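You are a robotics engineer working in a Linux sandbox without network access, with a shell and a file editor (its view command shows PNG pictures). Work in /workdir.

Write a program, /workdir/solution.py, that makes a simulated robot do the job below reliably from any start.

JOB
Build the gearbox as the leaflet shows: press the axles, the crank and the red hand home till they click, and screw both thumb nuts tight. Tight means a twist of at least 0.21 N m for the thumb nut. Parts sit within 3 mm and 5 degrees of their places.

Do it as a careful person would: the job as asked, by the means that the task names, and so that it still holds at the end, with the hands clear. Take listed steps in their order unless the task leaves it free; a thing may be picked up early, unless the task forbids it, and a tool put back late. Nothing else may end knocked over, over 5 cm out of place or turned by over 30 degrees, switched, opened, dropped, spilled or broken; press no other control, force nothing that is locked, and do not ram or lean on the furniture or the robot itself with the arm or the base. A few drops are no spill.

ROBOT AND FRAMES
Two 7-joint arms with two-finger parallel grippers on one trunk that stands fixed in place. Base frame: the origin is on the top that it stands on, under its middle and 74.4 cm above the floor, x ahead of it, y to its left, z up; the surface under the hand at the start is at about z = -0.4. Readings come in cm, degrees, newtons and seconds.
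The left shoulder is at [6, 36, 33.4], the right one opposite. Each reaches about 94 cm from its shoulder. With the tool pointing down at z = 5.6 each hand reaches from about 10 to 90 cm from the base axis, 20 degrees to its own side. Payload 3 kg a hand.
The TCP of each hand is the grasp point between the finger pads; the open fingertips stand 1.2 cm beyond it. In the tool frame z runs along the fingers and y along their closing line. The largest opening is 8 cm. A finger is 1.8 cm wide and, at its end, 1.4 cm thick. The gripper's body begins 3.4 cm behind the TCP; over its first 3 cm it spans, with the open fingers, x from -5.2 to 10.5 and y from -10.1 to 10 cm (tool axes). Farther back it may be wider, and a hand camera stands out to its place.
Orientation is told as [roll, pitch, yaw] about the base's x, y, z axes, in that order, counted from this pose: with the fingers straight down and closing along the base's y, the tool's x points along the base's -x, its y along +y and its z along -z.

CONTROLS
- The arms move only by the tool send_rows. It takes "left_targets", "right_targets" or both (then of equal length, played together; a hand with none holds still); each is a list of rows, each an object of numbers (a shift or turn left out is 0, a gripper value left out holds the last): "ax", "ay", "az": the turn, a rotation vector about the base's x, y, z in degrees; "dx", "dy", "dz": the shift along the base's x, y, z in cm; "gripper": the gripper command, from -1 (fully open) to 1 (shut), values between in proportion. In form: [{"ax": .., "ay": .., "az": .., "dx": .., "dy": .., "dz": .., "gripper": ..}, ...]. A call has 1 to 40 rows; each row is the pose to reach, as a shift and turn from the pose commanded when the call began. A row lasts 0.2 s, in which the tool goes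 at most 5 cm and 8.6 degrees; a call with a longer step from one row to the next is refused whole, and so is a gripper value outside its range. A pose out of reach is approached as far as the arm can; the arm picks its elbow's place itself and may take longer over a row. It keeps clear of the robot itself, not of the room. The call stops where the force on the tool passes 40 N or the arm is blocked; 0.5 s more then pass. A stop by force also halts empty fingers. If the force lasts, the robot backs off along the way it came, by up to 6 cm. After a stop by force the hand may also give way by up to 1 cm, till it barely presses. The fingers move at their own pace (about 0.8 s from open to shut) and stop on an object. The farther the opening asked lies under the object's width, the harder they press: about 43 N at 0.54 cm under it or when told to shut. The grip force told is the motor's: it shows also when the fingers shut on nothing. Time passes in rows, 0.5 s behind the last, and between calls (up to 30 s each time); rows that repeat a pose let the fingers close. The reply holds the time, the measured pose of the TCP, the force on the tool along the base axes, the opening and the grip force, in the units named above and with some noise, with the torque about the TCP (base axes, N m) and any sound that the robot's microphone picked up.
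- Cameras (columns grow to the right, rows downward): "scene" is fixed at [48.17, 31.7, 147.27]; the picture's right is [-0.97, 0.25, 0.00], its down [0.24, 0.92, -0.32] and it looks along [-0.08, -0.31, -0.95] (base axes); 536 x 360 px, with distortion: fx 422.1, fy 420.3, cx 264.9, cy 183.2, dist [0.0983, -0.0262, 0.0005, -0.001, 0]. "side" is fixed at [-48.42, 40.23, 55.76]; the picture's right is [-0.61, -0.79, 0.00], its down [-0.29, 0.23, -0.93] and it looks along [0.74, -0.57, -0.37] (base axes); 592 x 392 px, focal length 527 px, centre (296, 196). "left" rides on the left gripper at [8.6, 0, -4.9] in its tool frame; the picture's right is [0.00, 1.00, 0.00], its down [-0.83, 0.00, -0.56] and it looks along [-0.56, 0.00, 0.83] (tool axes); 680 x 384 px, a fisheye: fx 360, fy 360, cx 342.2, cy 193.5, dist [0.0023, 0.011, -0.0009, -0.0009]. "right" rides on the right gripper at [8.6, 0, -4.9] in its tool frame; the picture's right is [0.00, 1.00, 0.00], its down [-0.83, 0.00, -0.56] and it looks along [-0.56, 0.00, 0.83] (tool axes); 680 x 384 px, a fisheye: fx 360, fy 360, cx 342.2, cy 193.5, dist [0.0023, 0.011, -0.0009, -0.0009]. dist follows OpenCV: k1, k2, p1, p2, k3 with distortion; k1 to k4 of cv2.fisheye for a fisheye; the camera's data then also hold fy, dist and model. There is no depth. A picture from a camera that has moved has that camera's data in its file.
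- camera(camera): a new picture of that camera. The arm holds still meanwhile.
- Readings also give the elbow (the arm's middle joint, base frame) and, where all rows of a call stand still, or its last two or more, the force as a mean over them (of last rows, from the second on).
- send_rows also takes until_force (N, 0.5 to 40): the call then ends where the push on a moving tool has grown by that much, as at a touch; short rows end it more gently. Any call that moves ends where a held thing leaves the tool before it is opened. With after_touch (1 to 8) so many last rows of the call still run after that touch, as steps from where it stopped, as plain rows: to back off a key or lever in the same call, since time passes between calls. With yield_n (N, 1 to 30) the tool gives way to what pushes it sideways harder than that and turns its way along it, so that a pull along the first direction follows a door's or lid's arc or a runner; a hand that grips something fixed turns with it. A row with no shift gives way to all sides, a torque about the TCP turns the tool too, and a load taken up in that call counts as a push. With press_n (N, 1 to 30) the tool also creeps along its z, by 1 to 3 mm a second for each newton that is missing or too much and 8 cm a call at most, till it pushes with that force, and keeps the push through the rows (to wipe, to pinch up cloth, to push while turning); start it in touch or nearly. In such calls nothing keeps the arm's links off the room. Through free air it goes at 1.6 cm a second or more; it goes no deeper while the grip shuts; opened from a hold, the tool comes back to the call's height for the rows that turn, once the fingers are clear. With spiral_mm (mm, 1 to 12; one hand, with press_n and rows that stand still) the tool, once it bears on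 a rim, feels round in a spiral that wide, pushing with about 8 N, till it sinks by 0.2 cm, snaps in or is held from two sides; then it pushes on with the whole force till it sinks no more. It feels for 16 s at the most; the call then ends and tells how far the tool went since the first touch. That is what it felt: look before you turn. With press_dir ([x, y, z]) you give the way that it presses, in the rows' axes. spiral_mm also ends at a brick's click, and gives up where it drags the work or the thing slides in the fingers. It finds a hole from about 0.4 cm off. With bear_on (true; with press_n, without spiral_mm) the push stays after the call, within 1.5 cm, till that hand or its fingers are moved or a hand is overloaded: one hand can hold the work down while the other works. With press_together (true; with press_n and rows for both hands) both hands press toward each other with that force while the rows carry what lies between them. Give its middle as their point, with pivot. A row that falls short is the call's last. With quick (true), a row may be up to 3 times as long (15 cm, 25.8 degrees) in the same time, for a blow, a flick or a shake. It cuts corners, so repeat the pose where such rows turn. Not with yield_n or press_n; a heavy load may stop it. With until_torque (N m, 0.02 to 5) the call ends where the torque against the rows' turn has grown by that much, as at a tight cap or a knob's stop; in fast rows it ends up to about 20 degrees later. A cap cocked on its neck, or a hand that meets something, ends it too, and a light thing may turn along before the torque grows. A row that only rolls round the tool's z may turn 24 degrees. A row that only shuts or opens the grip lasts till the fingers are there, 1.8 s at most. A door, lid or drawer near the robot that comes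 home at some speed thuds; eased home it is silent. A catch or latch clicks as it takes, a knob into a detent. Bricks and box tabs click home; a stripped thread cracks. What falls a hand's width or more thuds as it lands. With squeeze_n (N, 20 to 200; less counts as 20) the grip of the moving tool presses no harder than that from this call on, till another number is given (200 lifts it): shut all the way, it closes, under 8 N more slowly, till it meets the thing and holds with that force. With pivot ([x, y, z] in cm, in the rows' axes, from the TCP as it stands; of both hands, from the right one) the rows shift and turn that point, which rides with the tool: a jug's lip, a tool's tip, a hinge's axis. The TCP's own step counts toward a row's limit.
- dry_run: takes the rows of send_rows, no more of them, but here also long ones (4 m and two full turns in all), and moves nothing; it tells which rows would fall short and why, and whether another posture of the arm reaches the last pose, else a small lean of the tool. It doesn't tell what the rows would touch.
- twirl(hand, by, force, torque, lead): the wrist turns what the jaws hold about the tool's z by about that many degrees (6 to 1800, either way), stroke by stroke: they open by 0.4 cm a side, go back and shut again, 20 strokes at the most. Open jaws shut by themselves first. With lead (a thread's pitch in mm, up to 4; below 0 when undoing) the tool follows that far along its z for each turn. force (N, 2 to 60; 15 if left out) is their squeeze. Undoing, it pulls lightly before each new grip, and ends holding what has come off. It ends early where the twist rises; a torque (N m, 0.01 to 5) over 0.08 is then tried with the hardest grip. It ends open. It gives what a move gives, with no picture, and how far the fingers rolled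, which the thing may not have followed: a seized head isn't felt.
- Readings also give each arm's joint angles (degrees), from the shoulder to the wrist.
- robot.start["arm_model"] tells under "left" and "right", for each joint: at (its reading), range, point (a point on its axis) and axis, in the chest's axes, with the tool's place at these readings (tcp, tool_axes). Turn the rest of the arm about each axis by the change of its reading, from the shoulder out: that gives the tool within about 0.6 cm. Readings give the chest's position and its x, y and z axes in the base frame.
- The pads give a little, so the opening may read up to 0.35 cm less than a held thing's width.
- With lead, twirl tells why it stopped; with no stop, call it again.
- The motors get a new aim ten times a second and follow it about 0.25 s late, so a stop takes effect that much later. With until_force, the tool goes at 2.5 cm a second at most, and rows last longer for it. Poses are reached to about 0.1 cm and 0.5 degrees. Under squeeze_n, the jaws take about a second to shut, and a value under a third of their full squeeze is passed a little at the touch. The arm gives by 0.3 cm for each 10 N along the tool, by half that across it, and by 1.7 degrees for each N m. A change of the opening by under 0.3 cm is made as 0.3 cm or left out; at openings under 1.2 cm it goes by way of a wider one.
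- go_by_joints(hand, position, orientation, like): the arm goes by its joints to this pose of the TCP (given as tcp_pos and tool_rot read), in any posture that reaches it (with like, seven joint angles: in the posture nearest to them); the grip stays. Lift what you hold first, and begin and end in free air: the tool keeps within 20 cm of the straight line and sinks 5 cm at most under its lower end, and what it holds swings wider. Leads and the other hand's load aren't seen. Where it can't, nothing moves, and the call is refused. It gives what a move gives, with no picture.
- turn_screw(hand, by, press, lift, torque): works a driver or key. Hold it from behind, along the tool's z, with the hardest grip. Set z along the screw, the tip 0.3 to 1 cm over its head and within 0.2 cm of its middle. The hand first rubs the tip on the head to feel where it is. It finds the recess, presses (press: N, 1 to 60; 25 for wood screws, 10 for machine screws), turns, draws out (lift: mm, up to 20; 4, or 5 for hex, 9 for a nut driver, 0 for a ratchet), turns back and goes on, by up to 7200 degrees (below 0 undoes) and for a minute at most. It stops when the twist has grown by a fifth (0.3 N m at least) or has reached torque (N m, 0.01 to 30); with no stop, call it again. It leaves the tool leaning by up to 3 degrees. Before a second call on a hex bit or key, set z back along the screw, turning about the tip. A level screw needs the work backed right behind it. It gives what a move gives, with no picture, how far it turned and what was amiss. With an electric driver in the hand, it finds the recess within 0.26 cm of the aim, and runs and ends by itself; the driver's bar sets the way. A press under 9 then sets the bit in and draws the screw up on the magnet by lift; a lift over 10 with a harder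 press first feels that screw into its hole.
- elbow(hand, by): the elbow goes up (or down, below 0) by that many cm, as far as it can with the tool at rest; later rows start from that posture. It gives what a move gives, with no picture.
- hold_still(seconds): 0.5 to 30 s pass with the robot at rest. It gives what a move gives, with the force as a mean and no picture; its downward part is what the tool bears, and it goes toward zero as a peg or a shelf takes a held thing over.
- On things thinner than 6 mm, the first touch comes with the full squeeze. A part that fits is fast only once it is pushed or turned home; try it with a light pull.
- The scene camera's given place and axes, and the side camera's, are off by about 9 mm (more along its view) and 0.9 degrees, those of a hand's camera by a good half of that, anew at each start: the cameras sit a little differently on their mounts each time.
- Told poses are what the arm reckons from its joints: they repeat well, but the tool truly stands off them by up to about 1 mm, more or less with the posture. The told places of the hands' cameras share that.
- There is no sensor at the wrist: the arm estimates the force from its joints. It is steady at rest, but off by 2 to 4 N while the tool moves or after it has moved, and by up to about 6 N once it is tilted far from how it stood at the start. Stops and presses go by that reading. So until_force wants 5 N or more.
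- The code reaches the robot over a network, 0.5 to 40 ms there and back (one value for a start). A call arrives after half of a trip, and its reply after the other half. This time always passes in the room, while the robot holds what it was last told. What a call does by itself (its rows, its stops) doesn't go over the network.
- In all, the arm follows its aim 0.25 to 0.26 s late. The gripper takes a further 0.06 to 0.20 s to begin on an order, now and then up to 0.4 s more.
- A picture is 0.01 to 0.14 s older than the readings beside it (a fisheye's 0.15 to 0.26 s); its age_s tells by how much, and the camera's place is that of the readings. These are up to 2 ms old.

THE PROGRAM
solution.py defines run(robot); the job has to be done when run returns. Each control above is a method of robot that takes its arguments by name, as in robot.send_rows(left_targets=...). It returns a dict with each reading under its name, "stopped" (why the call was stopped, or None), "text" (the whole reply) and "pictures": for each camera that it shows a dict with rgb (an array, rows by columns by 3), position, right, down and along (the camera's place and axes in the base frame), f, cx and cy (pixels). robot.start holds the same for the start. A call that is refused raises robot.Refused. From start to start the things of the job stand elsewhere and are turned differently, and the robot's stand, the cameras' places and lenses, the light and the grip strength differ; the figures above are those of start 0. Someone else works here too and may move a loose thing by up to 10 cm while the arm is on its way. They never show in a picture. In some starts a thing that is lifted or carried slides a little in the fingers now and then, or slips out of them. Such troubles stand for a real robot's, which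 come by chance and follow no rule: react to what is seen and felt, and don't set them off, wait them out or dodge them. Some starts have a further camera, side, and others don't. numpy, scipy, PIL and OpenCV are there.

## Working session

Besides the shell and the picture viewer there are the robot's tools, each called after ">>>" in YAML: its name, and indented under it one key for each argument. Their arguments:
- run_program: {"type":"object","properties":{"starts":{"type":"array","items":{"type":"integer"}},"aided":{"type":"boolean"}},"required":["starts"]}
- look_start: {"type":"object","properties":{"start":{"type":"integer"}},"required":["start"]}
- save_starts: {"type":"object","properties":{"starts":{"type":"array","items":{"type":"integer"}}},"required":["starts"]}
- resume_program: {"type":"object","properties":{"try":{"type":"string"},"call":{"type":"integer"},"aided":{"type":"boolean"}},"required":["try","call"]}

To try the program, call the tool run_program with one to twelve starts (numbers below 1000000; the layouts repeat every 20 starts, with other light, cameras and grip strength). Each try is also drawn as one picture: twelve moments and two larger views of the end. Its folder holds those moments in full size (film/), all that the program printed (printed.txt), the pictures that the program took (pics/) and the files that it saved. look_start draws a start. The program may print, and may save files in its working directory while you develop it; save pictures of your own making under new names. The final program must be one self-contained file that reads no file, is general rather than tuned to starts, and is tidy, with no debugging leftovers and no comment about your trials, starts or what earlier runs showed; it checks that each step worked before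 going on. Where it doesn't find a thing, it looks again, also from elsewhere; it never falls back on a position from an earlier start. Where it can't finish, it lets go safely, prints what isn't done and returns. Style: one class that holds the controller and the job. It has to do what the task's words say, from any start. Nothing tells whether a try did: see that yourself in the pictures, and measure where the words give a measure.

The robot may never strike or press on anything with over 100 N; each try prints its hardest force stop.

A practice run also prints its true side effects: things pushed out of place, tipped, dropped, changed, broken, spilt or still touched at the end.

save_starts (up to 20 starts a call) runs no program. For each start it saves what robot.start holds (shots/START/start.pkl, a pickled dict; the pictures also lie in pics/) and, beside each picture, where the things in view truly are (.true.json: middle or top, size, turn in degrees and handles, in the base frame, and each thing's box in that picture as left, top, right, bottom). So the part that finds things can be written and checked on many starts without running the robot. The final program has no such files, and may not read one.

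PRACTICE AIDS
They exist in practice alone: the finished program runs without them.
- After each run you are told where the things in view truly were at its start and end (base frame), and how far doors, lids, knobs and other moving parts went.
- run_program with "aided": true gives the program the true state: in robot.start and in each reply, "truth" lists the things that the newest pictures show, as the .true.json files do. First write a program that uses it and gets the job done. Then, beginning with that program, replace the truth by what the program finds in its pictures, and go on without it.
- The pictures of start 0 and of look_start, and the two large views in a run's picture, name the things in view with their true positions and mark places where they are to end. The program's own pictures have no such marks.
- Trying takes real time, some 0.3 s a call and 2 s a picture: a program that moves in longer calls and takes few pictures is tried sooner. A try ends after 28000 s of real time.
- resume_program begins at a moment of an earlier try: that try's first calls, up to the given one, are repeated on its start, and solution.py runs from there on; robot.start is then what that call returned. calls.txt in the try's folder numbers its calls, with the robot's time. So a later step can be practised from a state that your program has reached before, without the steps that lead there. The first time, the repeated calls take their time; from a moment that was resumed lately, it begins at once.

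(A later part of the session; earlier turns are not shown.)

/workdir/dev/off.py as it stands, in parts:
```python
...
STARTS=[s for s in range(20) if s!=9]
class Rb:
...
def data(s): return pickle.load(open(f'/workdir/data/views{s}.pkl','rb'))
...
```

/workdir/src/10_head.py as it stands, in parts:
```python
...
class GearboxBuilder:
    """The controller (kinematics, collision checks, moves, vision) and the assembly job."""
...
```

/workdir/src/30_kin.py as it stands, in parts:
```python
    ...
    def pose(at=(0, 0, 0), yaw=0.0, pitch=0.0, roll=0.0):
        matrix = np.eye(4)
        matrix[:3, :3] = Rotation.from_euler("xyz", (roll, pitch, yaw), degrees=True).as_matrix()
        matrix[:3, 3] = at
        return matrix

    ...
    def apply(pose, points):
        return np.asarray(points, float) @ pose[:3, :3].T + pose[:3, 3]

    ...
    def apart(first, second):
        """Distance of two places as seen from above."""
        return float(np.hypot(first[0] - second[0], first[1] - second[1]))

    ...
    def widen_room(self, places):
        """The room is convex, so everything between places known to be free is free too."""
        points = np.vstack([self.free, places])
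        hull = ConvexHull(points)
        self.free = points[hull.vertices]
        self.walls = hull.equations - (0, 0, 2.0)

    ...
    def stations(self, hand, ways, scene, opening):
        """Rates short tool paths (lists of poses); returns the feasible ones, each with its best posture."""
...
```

```bash
cd /workdir && kill -- -$(cat /tmp/bash_jobs.1000/99d08b9a19eb/pid); head -5 /tmp/bash_jobs.1000/99d08b9a19eb/stdout | cut -c1-700; cat > /tmp/t.py <<'E'
exec(open('/workdir/dev/off.py').read())
st,V=data(3); r=Rb(); r.start=st; g=GearboxBuilder(r); g.table=0; g.margin[:]=99; g.widen_room(np.array([(150,150),(150,-150),(-150,150),(-150,-150)]))
print(g.limits['left'].T)
sc=SimpleNamespace(balls=g.MAST,blocks=np.zeros((0,7)))
for z in (2,6,9,13):
    print('z',z)
    for yaw,tilt in ((0,0),(90,0),(180,0),(0,-12),(0,-24),(0,-36),(180,12),(180,24),(180,36),(180,50),(0,24),(0,45),(0,65)):
        ok={}
        for rr in list(range(10,34,1))+list(range(74,100)):
            s=g.stations('left',[[g.pose((6+rr,36,z),yaw,tilt)@g.DOWN]],sc,3)
            if s: ok[rr]=s[0].cost
        e=[k for k in ok if ok[k]<(1.6 if z>2 else 2)]
        print('  ',yaw,tilt,'any',ok and (min(ok),max(ok)),'easy',e and (min(e),max(e)),end=' |')
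    print()
for s in STARTS:
    st,V=data(s); T=st['truth'][0]; B=g.pose(T['centre'],T['yaw'])
    print(s,[tuple(round(g.apart(g.apply(B,(x,0,0)),g.shoulder[h])) for h in g.HANDS) for x in (-14.7,-8.2,0,8.2,14.7)],'axles',[tuple(round(g.apart(t['centre'],g.shoulder[h])) for h in g.HANDS) for t in st['truth'] if 'axle' in t['name']])
E
python3 /tmp/t.py
```

```text
0 20 axle l1.7/0.1; axle r0.2/3.5; short collar [r1.9@40>0.9@40]l1.2/1.1; medium collar [r0.5@0>0.3@0]l2.0/1.1; tall collar [r0.5@40>1.3@32]l0.2/1.1; pinion [l0.2@-24>1.2@-24]l0.1/0.4; white gear [r0.1@0>0.1@0]l1.8/0.2; green gear [r0.5@-12>0.3@-12]l1.9/0.4; sleeve r0.1/2.2; ring [r1.2@0>1.1@0]l1.2/0.1; nut [r0.9@40>0.8@40]l0.9/0.7; crank NOWAY[[36.0, -4.0]]; red hand [l1.2@0>1.0@0][l1.1@0>1.0@0][l1.1@0>1.0@0]
1 46 axle l0.1/3.4; axle l1.6/3.5; axle l1.7/3.4; axle l3.3/3.3; short collar l1.2/4.5; short collar r3.6/2.4; medium collar r0.5/1.9; tall collar r2.7/1.0; pinion l1.9/5.0; white gear [r0.5@-24>0.3@-24]r0.1/1.7; blue gear [l0.1@0>0.1@0]r0.1/1.2; sleeve NOWAY[[46.0, 35.0], [10.0, 14.0]]; sleeve r3.1/1.1; bridge NOWAY[[40.0, 26.0]]; nut l0.9/5.2; nut [l0.9@0>0.8@0]r0.9/0.8; crank NOWAY[[9.0, 56.0]]
2 21 axle l1.7/0.1; axle l1.7/0.3; short collar [r1.2@0>1.1@0]l1.2/1.1; short collar [r1.2@0>1.1@0]l1.2/1.1; medium collar [r0.5@0>0.4@0]l0.5/1.1; tall collar [r0.1@20>0.2@20]l0.1/1.3; white gear [r0.5@-12>0.1@-12]l1.6/0.2; green gear [r0.1@0>0.1@0]l0.1/0.6; sleeve [r0.1@0>0.1@0]l0.1/1.2; sleeve NOWAY[[47.0, -56.0]]; ring [r1.0@20>0.9@20]l1.2/0.6; nut NOWAY[[31.0, 18.0]]; crank NOWAY[[52.0, -17.0]]; red hand NOWAY[[53.0, -41.0]]
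3 27 axle r2.3/0.1; axle l5.1/2.1; axle NOWAY[[27.0, 46.0], [27.0, 50.0]]; axle NOWAY[[27.0, 50.0]]; short collar r2.7/1.1; tall collar r3.2/1.0; pinion [l0.1@0>0.1@0]r0.1/0.4; blue gear [l0.4@40>0.1@40]l1.9/0.9; sleeve l0.1/2.5; nut r2.2/0.8; nut [r1.2@-24>1.5@-24]r2.4/0.8; crank NOWAY[[38.0, 48.0]]; red hand NOWAY[[20.0, 5.0]]
4 23 axle l1.8/1.6; axle l1.8/1.9; axle l1.8/3.0; axle l1.9/3.2; short collar [l1.2@-12>0.9@-12]r2.5/1.1; medium collar r3.5/1.1; white gear r2.2/0.2; blue gear [l0.1@40>0.2@40]r0.1/0.2; green gear [l0.5@-24>0.2@-24]r1.9/0.4; sleeve l0.1/2.5; sleeve r1.8/1.2; nut [l0.9@0>0.8@0]r0.9/0.8; crank NOWAY[[50.0, 37.0]]
[[-164.  -99. -164.    6. -164.  -33. -209.]
 [ 164.   99.  164.  174.  164.  179.  119.]]
z 2
   0 0 any (22, 79) easy (28, 79) |   90 0 any (21, 79) easy (28, 79) |   180 0 any (16, 79) easy (28, 79) |   0 -12 any (23, 83) easy (31, 83) |   0 -24 any (26, 86) easy (74, 86) |   0 -36 any {} easy [] |   180 12 any (20, 83) easy (31, 83) |   180 24 any (26, 86) easy (74, 86) |   180 36 any (32, 88) easy (74, 88) |   180 50 any (74, 88) easy (74, 88) |   0 24 any (17, 33) easy (20, 33) |   0 45 any (14, 33) easy (14, 33) |   0 65 any {} easy [] |
z 6
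   0 0 any (21, 80) easy (30, 80) |   90 0 any (20, 80) easy (30, 80) |   180 0 any (16, 80) easy (30, 79) |   0 -12 any (22, 83) easy (33, 83) |   0 -24 any (29, 87) easy (74, 87) |   0 -36 any (31, 89) easy (74, 89) |   180 12 any (22, 83) easy (74, 83) |   180 24 any (29, 87) easy (74, 86) |   180 36 any (31, 89) easy (74, 89) |   180 50 any (74, 90) easy (74, 89) |   0 24 any (18, 33) easy (22, 33) |   0 45 any (14, 33) easy (14, 33) |   0 65 any (12, 33) easy (12, 33) |
z 9
   0 0 any (21, 80) easy (31, 80) |   90 0 any (20, 80) easy (31, 80) |   180 0 any (20, 80) easy (31, 80) |   0 -12 any (22, 84) easy (74, 84) |   0 -24 any (30, 87) easy (74, 87) |   0 -36 any (33, 89) easy (74, 89) |   180 12 any (19, 84) easy (74, 84) |   180 24 any (30, 87) easy (74, 87) |   180 36 any (33, 89) easy (74, 89) |   180 50 any (74, 90) easy (74, 90) |   0 24 any (18, 33) easy (22, 33) |   0 45 any (13, 33) easy (14, 33) |   0 65 any (11, 33) easy (11, 33) |
z 13
   0 0 any (21, 80) easy (31, 80) |   90 0 any (20, 80) easy (31, 80) |   180 0 any (17, 80) easy (31, 80) |   0 -12 any (22, 84) easy (74, 84) |   0 -24 any (24, 87) easy (74, 87) |   0 -36 any (31, 90) easy (74, 90) |   180 12 any (19, 84) easy (74, 84) |   180 24 any (24, 87) easy (74, 87) |   180 36 any (31, 90) easy (74, 90) |   180 50 any (74, 91) easy (74, 91) |   0 24 any (18, 33) easy (22, 33) |   0 45 any (12, 33) easy (14, 33) |   0 65 any (10, 33) easy (10, 33) |
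0 [(44, 38), (50, 32), (58, 26), (66, 22), (72, 20)] axles [(31, 57), (35, 55), (39, 53)]
1 [(25, 86), (23, 80), (22, 72), (24, 64), (27, 58)] axles [(36, 105), (33, 101), (31, 98)]
2 [(59, 32), (64, 27), (70, 21), (77, 18), (83, 18)] axles [(36, 39), (40, 36), (44, 32)]
3 [(25, 71), (28, 65), (32, 57), (38, 50), (43, 44)] axles [(26, 89), (24, 85), (22, 81)]
4 [(39, 44), (35, 50), (30, 58), (28, 66), (28, 73)] axles [(37, 92), (35, 88), (33, 84)]
5 [(28, 77), (28, 71), (30, 63), (34, 55), (38, 49)] axles [(30, 101), (27, 98), (25, 95)]
6 [(23, 64), (24, 58), (28, 50), (33, 42), (37, 36)] axles [(27, 87), (24, 84), (22, 80)]
7 [(21, 75), (23, 69), (28, 62), (34, 55), (39, 50)] axles [(27, 93), (25, 89), (23, 85)]
8 [(24, 77), (24, 71), (28, 64), (33, 56), (38, 51)] axles [(30, 94), (28, 91), (27, 87)]
10 [(26, 63), (31, 58), (37, 51), (44, 45), (50, 41)] axles [(23, 86), (23, 82), (23, 79)]
11 [(30, 71), (28, 65), (27, 57), (29, 49), (32, 43)] axles [(46, 88), (43, 84), (40, 81)]
12 [(27, 80), (27, 73), (28, 66), (32, 58), (36, 52)] axles [(33, 100), (30, 96), (28, 92)]
13 [(47, 31), (41, 36), (33, 44), (25, 51), (19, 57)] axles [(25, 88), (23, 85), (22, 81)]
14 [(23, 54), (28, 48), (35, 39), (43, 31), (49, 25)] axles [(13, 72), (13, 68), (14, 64)]
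15 [(21, 67), (24, 61), (30, 53), (37, 46), (42, 40)] axles [(20, 84), (18, 80), (17, 77)]
16 [(32, 57), (36, 51), (42, 44), (49, 37), (54, 32)] axles [(19, 76), (19, 73), (21, 69)]
17 [(25, 66), (29, 60), (35, 52), (41, 45), (47, 40)] axles [(19, 84), (17, 81), (17, 77)]
18 [(38, 46), (44, 40), (51, 34), (59, 29), (65, 25)] axles [(21, 64), (23, 60), (26, 56)]
19 [(52, 34), (47, 40), (41, 47), (36, 55), (32, 61)] axles [(23, 79), (23, 76), (23, 72)]
```

>>> run_program:
  starts: [3]
  aided: true

```text
start 3: the program ran to its end; ended at 106 s after 82 calls; force stops 1, the hardest at 54 N; side effects: none; picture: runs/013_start3/film.png
truly, at the start (base frame, cm): gearbox base middle [30.6, 15.5, 5.4], turned -90.0 degrees; short brass collar middle [27.1, -5.3, 0.5], turned 91.0 degrees; short brass collar middle [31.8, -12.1, 0.5], turned -19.0 degrees; medium brass collar middle [15.0, 15.3, 1.0], turned 174.0 degrees; tall brass collar middle [35.9, -34.9, 1.6], turned -66.0 degrees; input pinion middle [52.6, 29.9, 3.4], turned -142.0 degrees; double gear middle [40.0, -13.2, 2.1], turned 19.0 degrees; double gear middle [7.1, 52.0, 1.6], turned -153.0 degrees; output gear middle [46.1, -24.4, 2.6], turned 13.0 degrees; pillar sleeve middle [48.9, 46.9, 2.6], turned 0.0 degrees; pillar sleeve middle [38.9, 13.7, 2.6], turned -69.0 degrees; wooden bridge middle [43.9, 19.5, 0.5], turned -91.0 degrees; scale ring middle [54.8, -12.8, 0.4], turned 128.0 degrees; steel axle middle [27.1, 50.5, 4.3], turned -177.0 degrees; steel axle middle [27.2, 46.5, 4.3], turned -177.0 degrees; steel axle middle [27.4, 42.5, 4.3], turned -177.0 degrees
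truly, at the end (base frame, cm): gearbox base middle [30.6, 15.5, 5.4], turned -90.0 degrees; short brass collar middle [27.1, -5.3, 0.5], turned 91.0 degrees; short brass collar middle [31.8, -12.1, 0.5], turned -19.0 degrees; medium brass collar middle [15.0, 15.3, 1.0], turned 174.0 degrees; tall brass collar middle [35.9, -34.9, 1.6], turned -66.0 degrees; input pinion middle [52.6, 29.9, 3.4], turned -142.0 degrees; double gear middle [40.0, -13.2, 2.1], turned 19.0 degrees; double gear middle [7.1, 52.0, 1.6], turned -153.0 degrees; output gear middle [46.1, -24.4, 2.6], turned 13.0 degrees; pillar sleeve middle [48.9, 46.9, 2.6], turned 0.0 degrees; pillar sleeve middle [38.9, 13.7, 2.6], turned -69.0 degrees; wooden bridge middle [43.9, 19.5, 0.5], turned -91.0 degrees; scale ring middle [54.8, -12.8, 0.4], turned 128.0 degrees; steel axle middle [27.1, 50.5, 4.3], turned -177.0 degrees; steel axle middle [27.2, 46.5, 4.3], turned -177.0 degrees; steel axle middle [27.4, 42.5, 4.3], turned -177.0 degrees
```

```bash
cd /workdir && grep -v ' look$' runs/013_start3/printed.txt | cut -c1-260 | tail -50
```

```text
part tall collar [ 35.99 -35.02  -0.02] 0.83
part sleeve [38.9  13.51 -0.02] 0.82
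part ring [ 54.87 -12.86   0.01] 0.8
part sleeve [48.97 46.83 -0.02] 0.78
part green gear [ 46.16 -24.51  -0.02] 0.76
part short collar [ 31.8  -12.22  -0.01] 0.74
part short collar [27.12 -5.32 -0.01] 0.73
part holder [27.41 44.71 -0.03] 0.72
part nut [13.98  5.46  0.  ] 0.71
part pinion [52.7  29.77 -0.02] 0.7
part nut [34.39 37.99 -0.02] 0.7
part blue gear [ 7.16 51.86 -0.02] 0.7
part white gear [ 40.03 -13.42  -0.01] 0.7
part axle [27.65 38.31  0.58] 0.69
part axle [27.13 50.3   0.58] 0.67
part crank [38.12 48.32  1.07] 0.67
part axle [-34.65   8.07   0.59] 0.67
part red hand [20.16  4.91  0.  ] 0.61
part axle [27.35 46.32  0.58] 0.6
part medium collar [14.93 15.06 -0.01] 0.59
STEP axle -8.175 t 96.2 real 93 base [30.65 15.38 -0.01] -90.29
  pick axle right [-34.65   8.07   0.59] cost 0.22 [133.  22.  -0. 116.  -0.  42.  13.]
    #81 r send  [ 47.22 -36.    63.65] [ -0.2 -13.    0. ] F [-0.1  0.3  0.7] op 8.0 0.1  {"right joints allow a turn about the tool's z of": [130.0, -260.0], 'stops so far': '1, the hardest at 54 N'}
    #82 l go_b  [47.19 36.06 63.64] [ -0.2 -13.2   0. ] F [ 0.2  0.2 -0.5] op 8.0 0.1  {'stops so far': '1, the hardest at 54 N'}
Traceback (most recent call last):
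  File "solution.py", line 1096, in run
    try: g.build()
         ~~~~~~~^^
  File "solution.py", line 1052, in build
    self.do_step(SimpleNamespace(**dict(zip(("name", "x", "entry", "home", "how"), row))))
    ~~~~~~~~~~~~^^^^^^^^^^^^^^^^^^^^^^^^^^^^^^^^^^^^^^^^^^^^^^^^^^^^^^^^^^^^^^^^^^^^^^^^^^
  File "solution.py", line 1093, in do_step
    print('STEP',step.name,step.x,'t',self.state['time'],'real',round(time.time()-self.t0),'base',self.base.pose[:3,3],round(self.heading(self.base.pose[:3,0]),2)); return super().do_step(step)
                                                                                                                                                                            ~~~~~~~~~~~~~~~^^^^^^
  File "solution.py", line 1042, in do_step
    return self.install(*plan, step)
           ~~~~~~~~~~~~^^^^^^^^^^^^^
  File "solution.py", line 994, in install
    held = self.pick(part, pickup)
  File "solution.py", line 1091, in pick
    held=super().pick(part,pickup); print('  picked at',part.pose[:3,3],'belief',round(part.belief,2),'held',held[:3,3]); return held
  File "solution.py", line 953, in pick
    self.go_to(pickup)
    ~~~~~~~~~~^^^^^^^^
  File "solution.py", line 947, in go_to
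    raise self.Setback("the arm did not get there")
<run_path>.GearboxBuilder.Setback: the arm did not get there

END real 103
                                                                                                                                                                                                                                                                    
```

View /workdir/runs/013_start3/film.png

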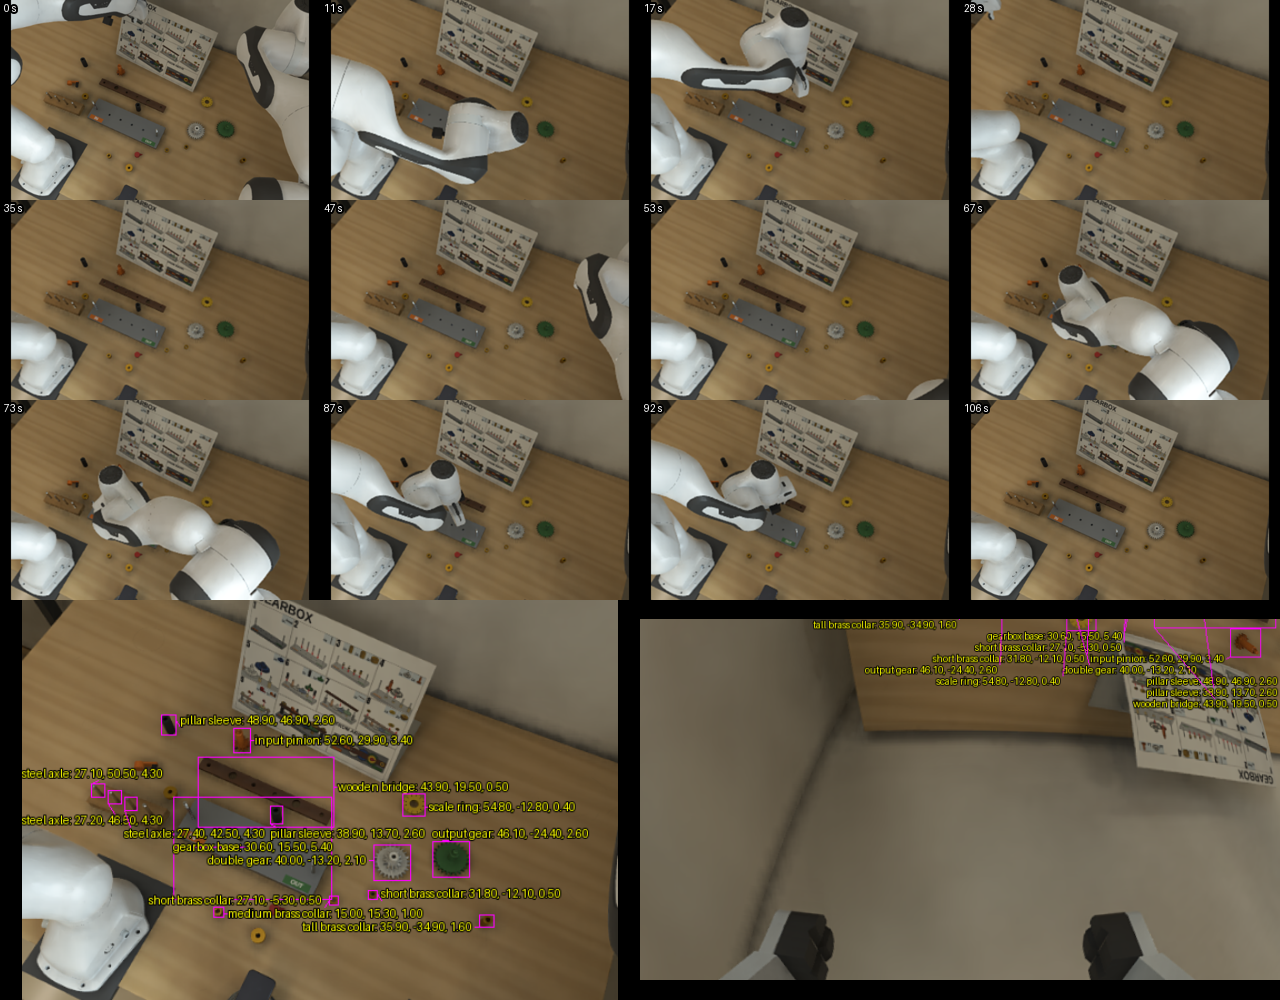

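```bash
cd /workdir && ls && ls src dev data runs && wc -l src/*.py dev/*.py && cat src/10_head.py src/15_things.py src/16_init.py src/18_kinds.py
```

```text
data
dev
mk.sh
pics
runs
shots
solution.py
src
start0
v
data:
calib.pkl
parts.pkl
views0.pkl
views1.pkl
views10.pkl
views11.pkl
views12.pkl
views13.pkl
views14.pkl
views15.pkl
views16.pkl
views17.pkl
views18.pkl
views19.pkl
views2.pkl
views3.pkl
views4.pkl
views5.pkl
views6.pkl
views7.pkl
views8.pkl

dev:
base.py
collect.py
geo.py
kin.py
mont.py
off.py
t_find.py
t_plan.py
tail.py

runs:
002_start0
003_start3
004_start3
005_start3
006_start18
007_start18
008_start16
009_start3
010_start0
010_start1
010_start10
010_start11
010_start12
010_start2
010_start3
010_start4
010_start5
010_start6
010_start7
010_start8
011_start13
011_start14
011_start15
011_start16
011_start17
011_start18
011_start19
012_start6
013_start3

src:
10_head.py
15_things.py
16_init.py
18_kinds.py
20_see.py
22_fit.py
24_find.py
30_kin.py
40_survey.py
50_handle.py
   49 src/10_head.py
   24 src/15_things.py
   32 src/16_init.py
   43 src/18_kinds.py
   57 src/20_see.py
  108 src/22_fit.py
   93 src/24_find.py
  316 src/30_kin.py
  104 src/40_survey.py
  230 src/50_handle.py
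   35 dev/base.py
   52 dev/collect.py
   28 dev/geo.py
   65 dev/kin.py
   15 dev/mont.py
   80 dev/off.py
   32 dev/t_find.py
   35 dev/t_plan.py
   43 dev/tail.py
 1441 total
"""Builds the gearbox of the leaflet with two arms and their hand cameras.

Lengths are in cm, angles in degrees and forces in N. Places are in the robot's base frame,
and a pose is a 4 x 4 matrix.
"""
from itertools import product
from types import SimpleNamespace

import cv2
import numpy as np
from scipy.optimize import least_squares, minimize
from scipy.sparse.csgraph import dijkstra
from scipy.spatial import ConvexHull
from scipy.spatial.transform import Rotation


class GearboxBuilder:
    """The controller (kinematics, collision checks, moves, vision) and the assembly job."""

    # ------------------------------------------------------------------ the robot
    HANDS = ("left", "right")
    SIDE = {"left": 1, "right": -1}
    DOWN = np.diag([-1.0, 1.0, -1.0, 1.0])
    # Modified Denavit-Hartenberg rows: length, sine of the twist, offset.
    LINKS = ((0, 0, 0), (0, -1, 0), (0, 1, 31.6), (8.25, 1, 0), (-8.25, -1, 38.4), (0, 1, 0), (8.8, 1, 0))
    TOOL_LENGTH = 20.7
    JOINT_SIGN = {"left": np.array([-1, 1, -1, -1, -1, -1, -1]), "right": np.array([1, 1, 1, -1, 1, -1, 1])}
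    JOINT_ZERO = np.array([0, 0, 0, 0, 0, 180, 0])
    # Balls that cover an arm: link, centre in the link's frame, radius.
    ARM = np.array([
        (0, -1, 0, -28.4, 9.5), (0, -7, 0, -29, 9), (1, 0, -7.5, 0, 6), (1, 0, -3, -6, 5.5), (1, 0, 0, -12, 6),
        (1, 0, 0, -18, 7.5), (2, 0, 0, 0, 6), (2, 0, 0, 7.5, 6), (2, 0, -7, 3, 6), (2, 0, -12, 0, 6),
        (2, 0, -17, 0, 6), (3, 0, 0, -10, 6), (3, 0, 0, -6, 5), (3, 8, 6, 0, 5.5), (3, 8, 0, 0, 5.5),
        (4, -8, 9.5, 0, 6), (4, 0, 0, 6, 5.5), (4, -8, 6, 0, 5.5), (4, -8.25, 16.4, 0, 6), (5, 0, 7.5, 0, 5.5),
        (5, 0, 4, -17, 4), (6, 0, 0, 0, 5), (6, 8.8, -1, 0, 4.8), (6, 8.8, 3.5, 0, 5.2), (7, 0, 0, 7, 4.8)])
    # Balls that cover the gripper's body and its camera, in the tool frame.
    PALM = np.array(
        [(0, y, -5.7, 2.3) for y in range(-8, 9, 2)] + [(0, y, -9.5, 3.0) for y in (-7.4, -3.7, 0, 3.7, 7.4)]
        + [(x, y, -4.4, 1.0) for x in (-1, 1) for y in (-9.2, 9.2)]
        + [(0, -6.5, -13, 2.8), (0, 6.5, -13, 2.8), (9.3, 0, -6.0, 2.3), (5.5, 0, -7.5, 1.5), (-4.0, 0, -7.2, 2.4)])
    MAST = np.array(
        [(0, 0, 1, 6.2), (0, 0, 5, 6.0)] + [(x, y, 11.2, 2.2) for x in (3.5, 6.8) for y in (-1.5, 1.5)]
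        + [(-4.5, 0, 11.5, 3.5), (-9.5, 0, 12, 4.5)] + [(-0.21 * z, 0, 12 + z, 3.0) for z in range(0, 90, 4)])
    # Corners of a generous hull round one finger, from its pad outward.
    FINGER = np.array([(x, y, z) for x in (-1.4, 1.4) for y, z in ((-0.2, 1.6), (1.9, 1.6), (-0.2, -3.4), (3.6, -3.4))])
    # The corner of each open finger that faces the camera, and the middle of the pads along the tool.
    TIPS = {"neutral": [np.array([(0.87, 4.05 * side, 0.93), (0.87, 5.45 * side, 0.93), (0.87, 5.45 * side, -0.55)])
                        for side in (1, -1)]}
    PAD = 0.35

    # ------------------------------------------------------------------ the things
    # A colour is where all its rows are positive. A row weighs log(R/G), log(G/B) and log brightness,
    # each taken relative to the table's wood, and adds a constant.
    COLOURS = {
        "wood": ((1, 0, 0, .06), (-1, 0, 0, .06), (0, 1, 0, .1), (0, -1, 0, .1)),
        "beech": ((1, .2, 0, -.052), (-1, 0, 0, .2), (-1, .6, 0, .075), (0, -1, -.15, .27)),
        "grey": ((-.5, -.85, 0, -.17), (0, 1, 0, .55), (1, -.6, 0, .2), (-1, .6, 0, .09), (0, 0, .3, .3)),
        "neutral": ((-.5, -.85, 0, -.1), (0, 1, 0, .55)),
        "blue": ((0, -1, 0, -.5),),
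        "green": ((-1, .6, 0, -.3),),
        "orange": ((1, -.17, 0, -.22), (-.4, 1, 0, .2), (.6, .5, .1, -.15)),
        "red": ((1, -.6, 0, -.48), (.4, -1, 0, -.2)),
        "brass": ((0, 1, .15, -.27), (-1, .17, 0, .2), (1, 0, 0, .2)),
        "brown": ((1, -.6, 0, -.085), (-1, .6, 0, .35), (0, 0, -.3, -.04), (-1, 0, 0, .36)),
        "black": ((0, -.3, -.3, -.35), (1, -.6, 0, .2), (-1, .6, 0, .12), (0, 1, 0, .6), (0, -1, 0, .3))}
    PLATE = 2.0
    HOLES = (-8.175, -2.725, 2.725, 8.175)
    STUDS = (-14.7, 14.7)
    STUD_TOP = 10.8
    # The map of the table has cells of 1 cm and reaches this far each way from the robot.
    MAP = 130
    # The leaflet leans back from its lower edge by at least this slope, and is no higher than this.
    LEAN, LEAFLET_TOP = 0.4, 28.5
    # The leaflet's steps: the part, its place along the base, the height of its foot over the table
    # where it meets its hole or pin and where it is home, and how it goes on.
    STEPS = (
        [("axle", x, 2.0, 0.6, "press") for x in HOLES]
        + [(f"{size} collar", x, 8.1, 2.0, "slide") for size, x in zip(("short", "short", "medium", "tall"), HOLES)]
        + [("pinion", HOLES[0], 8.1, 3.0, "slide"), ("white gear", HOLES[1], 8.1, 3.0, "mesh"),
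           ("blue gear", HOLES[2], 8.1, 4.1, "mesh"), ("green gear", HOLES[3], 8.1, 5.2, "mesh")]
        + [("sleeve", x, 10.8, 2.0, "slide") for x in STUDS]
        + [("bridge", 0.0, 10.8, 7.35, "slide"), ("ring", HOLES[3], 10.5, 8.35, "slide")]
        + [("nut", x, 10.8, 8.35, "screw") for x in STUDS]
        + [("crank", HOLES[0], 9.9, 8.6, "press"), ("red hand", HOLES[3], 10.5, 9.25, "press")])

    class Setback(Exception):
        """A try at a step did not work out."""

    def __init__(self, robot):
        self.robot, self.state = robot, robot.start
        self.random = np.random.default_rng(0)
        model = robot.start["arm_model"]
        self.shoulder = {hand: np.add(robot.start["chest position"], model[hand]["point"][0]) for hand in self.HANDS}
        self.limits = {hand: np.array(model[hand]["range"]) for hand in self.HANDS}
        self.seating = {hand: np.eye(4) for hand in self.HANDS}
        self.kinds = self.catalogue()
        self.parts, self.base = [], None
        self.table = -0.5
        self.wood = np.zeros((2 * self.MAP, 2 * self.MAP), np.uint8)
        self.margin = np.full(self.wood.shape, -99.0)
        self.free = np.array([(self.shoulder[hand] + 14 * self.toward(angle) - (back, 0, 0))[:2]
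                              for hand in self.HANDS for angle in range(0, 360, 45) for back in (0, 20)])
        self.walls = None
        for hand in self.HANDS:
            self.widen_room(self.robot_balls(hand, self.joints(hand))[:, :2])

    # ================================================================== the kit
    def catalogue(self):
        """Every kind of thing: its coloured solids (z is its axis, 0 its foot) and the ways it can lie."""
        cylinder, box = self.cylinder, self.box

        def kind(count, shape, hold=(0, 0), rests=((0, 0),), turns=1, rough=0.0, lift=0.0):
            corners = np.vstack([np.vstack(solids) for solids in shape.values()])
            poses = [self.pose(pitch=pitch, roll=roll) for pitch, roll in rests]
            colour, solids = next(iter(shape.items()))
            cue = np.vstack(solids)
            return SimpleNamespace(
                count=count, shape=shape, grip=hold[0], width=hold[1], turns=turns, rough=rough, corners=corners, colour=colour,
                rests=[self.raised(pose, lift - self.apply(pose, corners)[:, 2].min()) for pose in poses],
                middle=(np.vstack(solids[0]).mean(0) + (cue.min(0) + cue.max(0)) / 2) / 2,
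                area=ConvexHull(cue, qhull_options="QJ").area / 4)

        def turned(colour, *steps):
            return {colour: [cylinder(radius, 0, top) for radius, top in steps]}

        label = box((9.5, 15.5), (-4.7, -2.9), (self.PLATE + 0.04,))
        pointer = np.array([(x, y, z) for x, y in ((0.9, 0.4), (0.9, -0.4), (2.35, 0)) for z in (0, 0.45)])
        return {
            "base": kind(1, {"green": [label], "orange": [label * (-1, 1, 1)],
                             "grey": [box((-16.5, 16.5), (-5, 5), (self.PLATE,))],
                             "black": [cylinder(0.43, self.PLATE, self.PLATE, x) for x in self.HOLES]},
                         turns=2, lift=self.PLATE),
            "holder": kind(1, {"beech": [box((-8, 8), (-2.5, 2.5), (0, 3))]}, turns=2, rough=0.2),
            "axle": kind(4, {"grey": [cylinder(0.39, 7.43, 7.43)]}, (5.8, 0.8), lift=8.03),
            "short collar": kind(2, turned("brass", (0.9, 1.0)), (1.0, 1.8)),
            "medium collar": kind(1, turned("brass", (0.9, 2.1)), (1.5, 1.8)),
            "tall collar": kind(1, turned("brass", (0.9, 3.2)), (2.5, 1.8)),
            "pinion": kind(1, turned("orange", (1.85, 1), (0.9, 5.6), (0.5, 6.85)), (4.6, 1.8), rough=0.15),
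            "white gear": kind(1, turned("grey", (3.55, 1), (1.05, 4.3)), (3.4, 2.1), rough=0.2),
            "blue gear": kind(1, turned("blue", (3.55, 1), (1.05, 3.2)), (3.1, 2.1), rough=0.2),
            "green gear": kind(1, turned("green", (3.55, 1), (0.9, 4.05), (0.5, 5.3)), (3.1, 1.8), rough=0.2),
            "sleeve": kind(2, turned("black", (1.1, 5.35)), (4.7, 2.2)),
            "bridge": kind(1, {"brown": [box((-16.5, 16.5), (-1.6, 1.6), (0, 1))]}, (1.0, 3.2), turns=2, rough=0.05),
            "ring": kind(1, turned("brass", (2.5, 0.9)), (1.0, 5.0)),
            "nut": kind(2, {"brass": [cylinder(1.48, 0.5, 1.6), cylinder(0.7, 0, 0.6)]}, (1.2, 3.0)),
            "crank": kind(1, {"orange": [cylinder(1.1, 0, 1.6), box((0, 3.92), (-0.65, 0.65), (0, 0.6))],
                              "black": [cylinder(0.57, 0.6, 2.8, 3.33)]}, (1.1, 2.2), ((6.5, 90), (6.5, -90)), turns=8),
            "red hand": kind(1, {"red": [cylinder(1.1, 0, 1.6), pointer]}, (1.1, 2.2), turns=12)}
```

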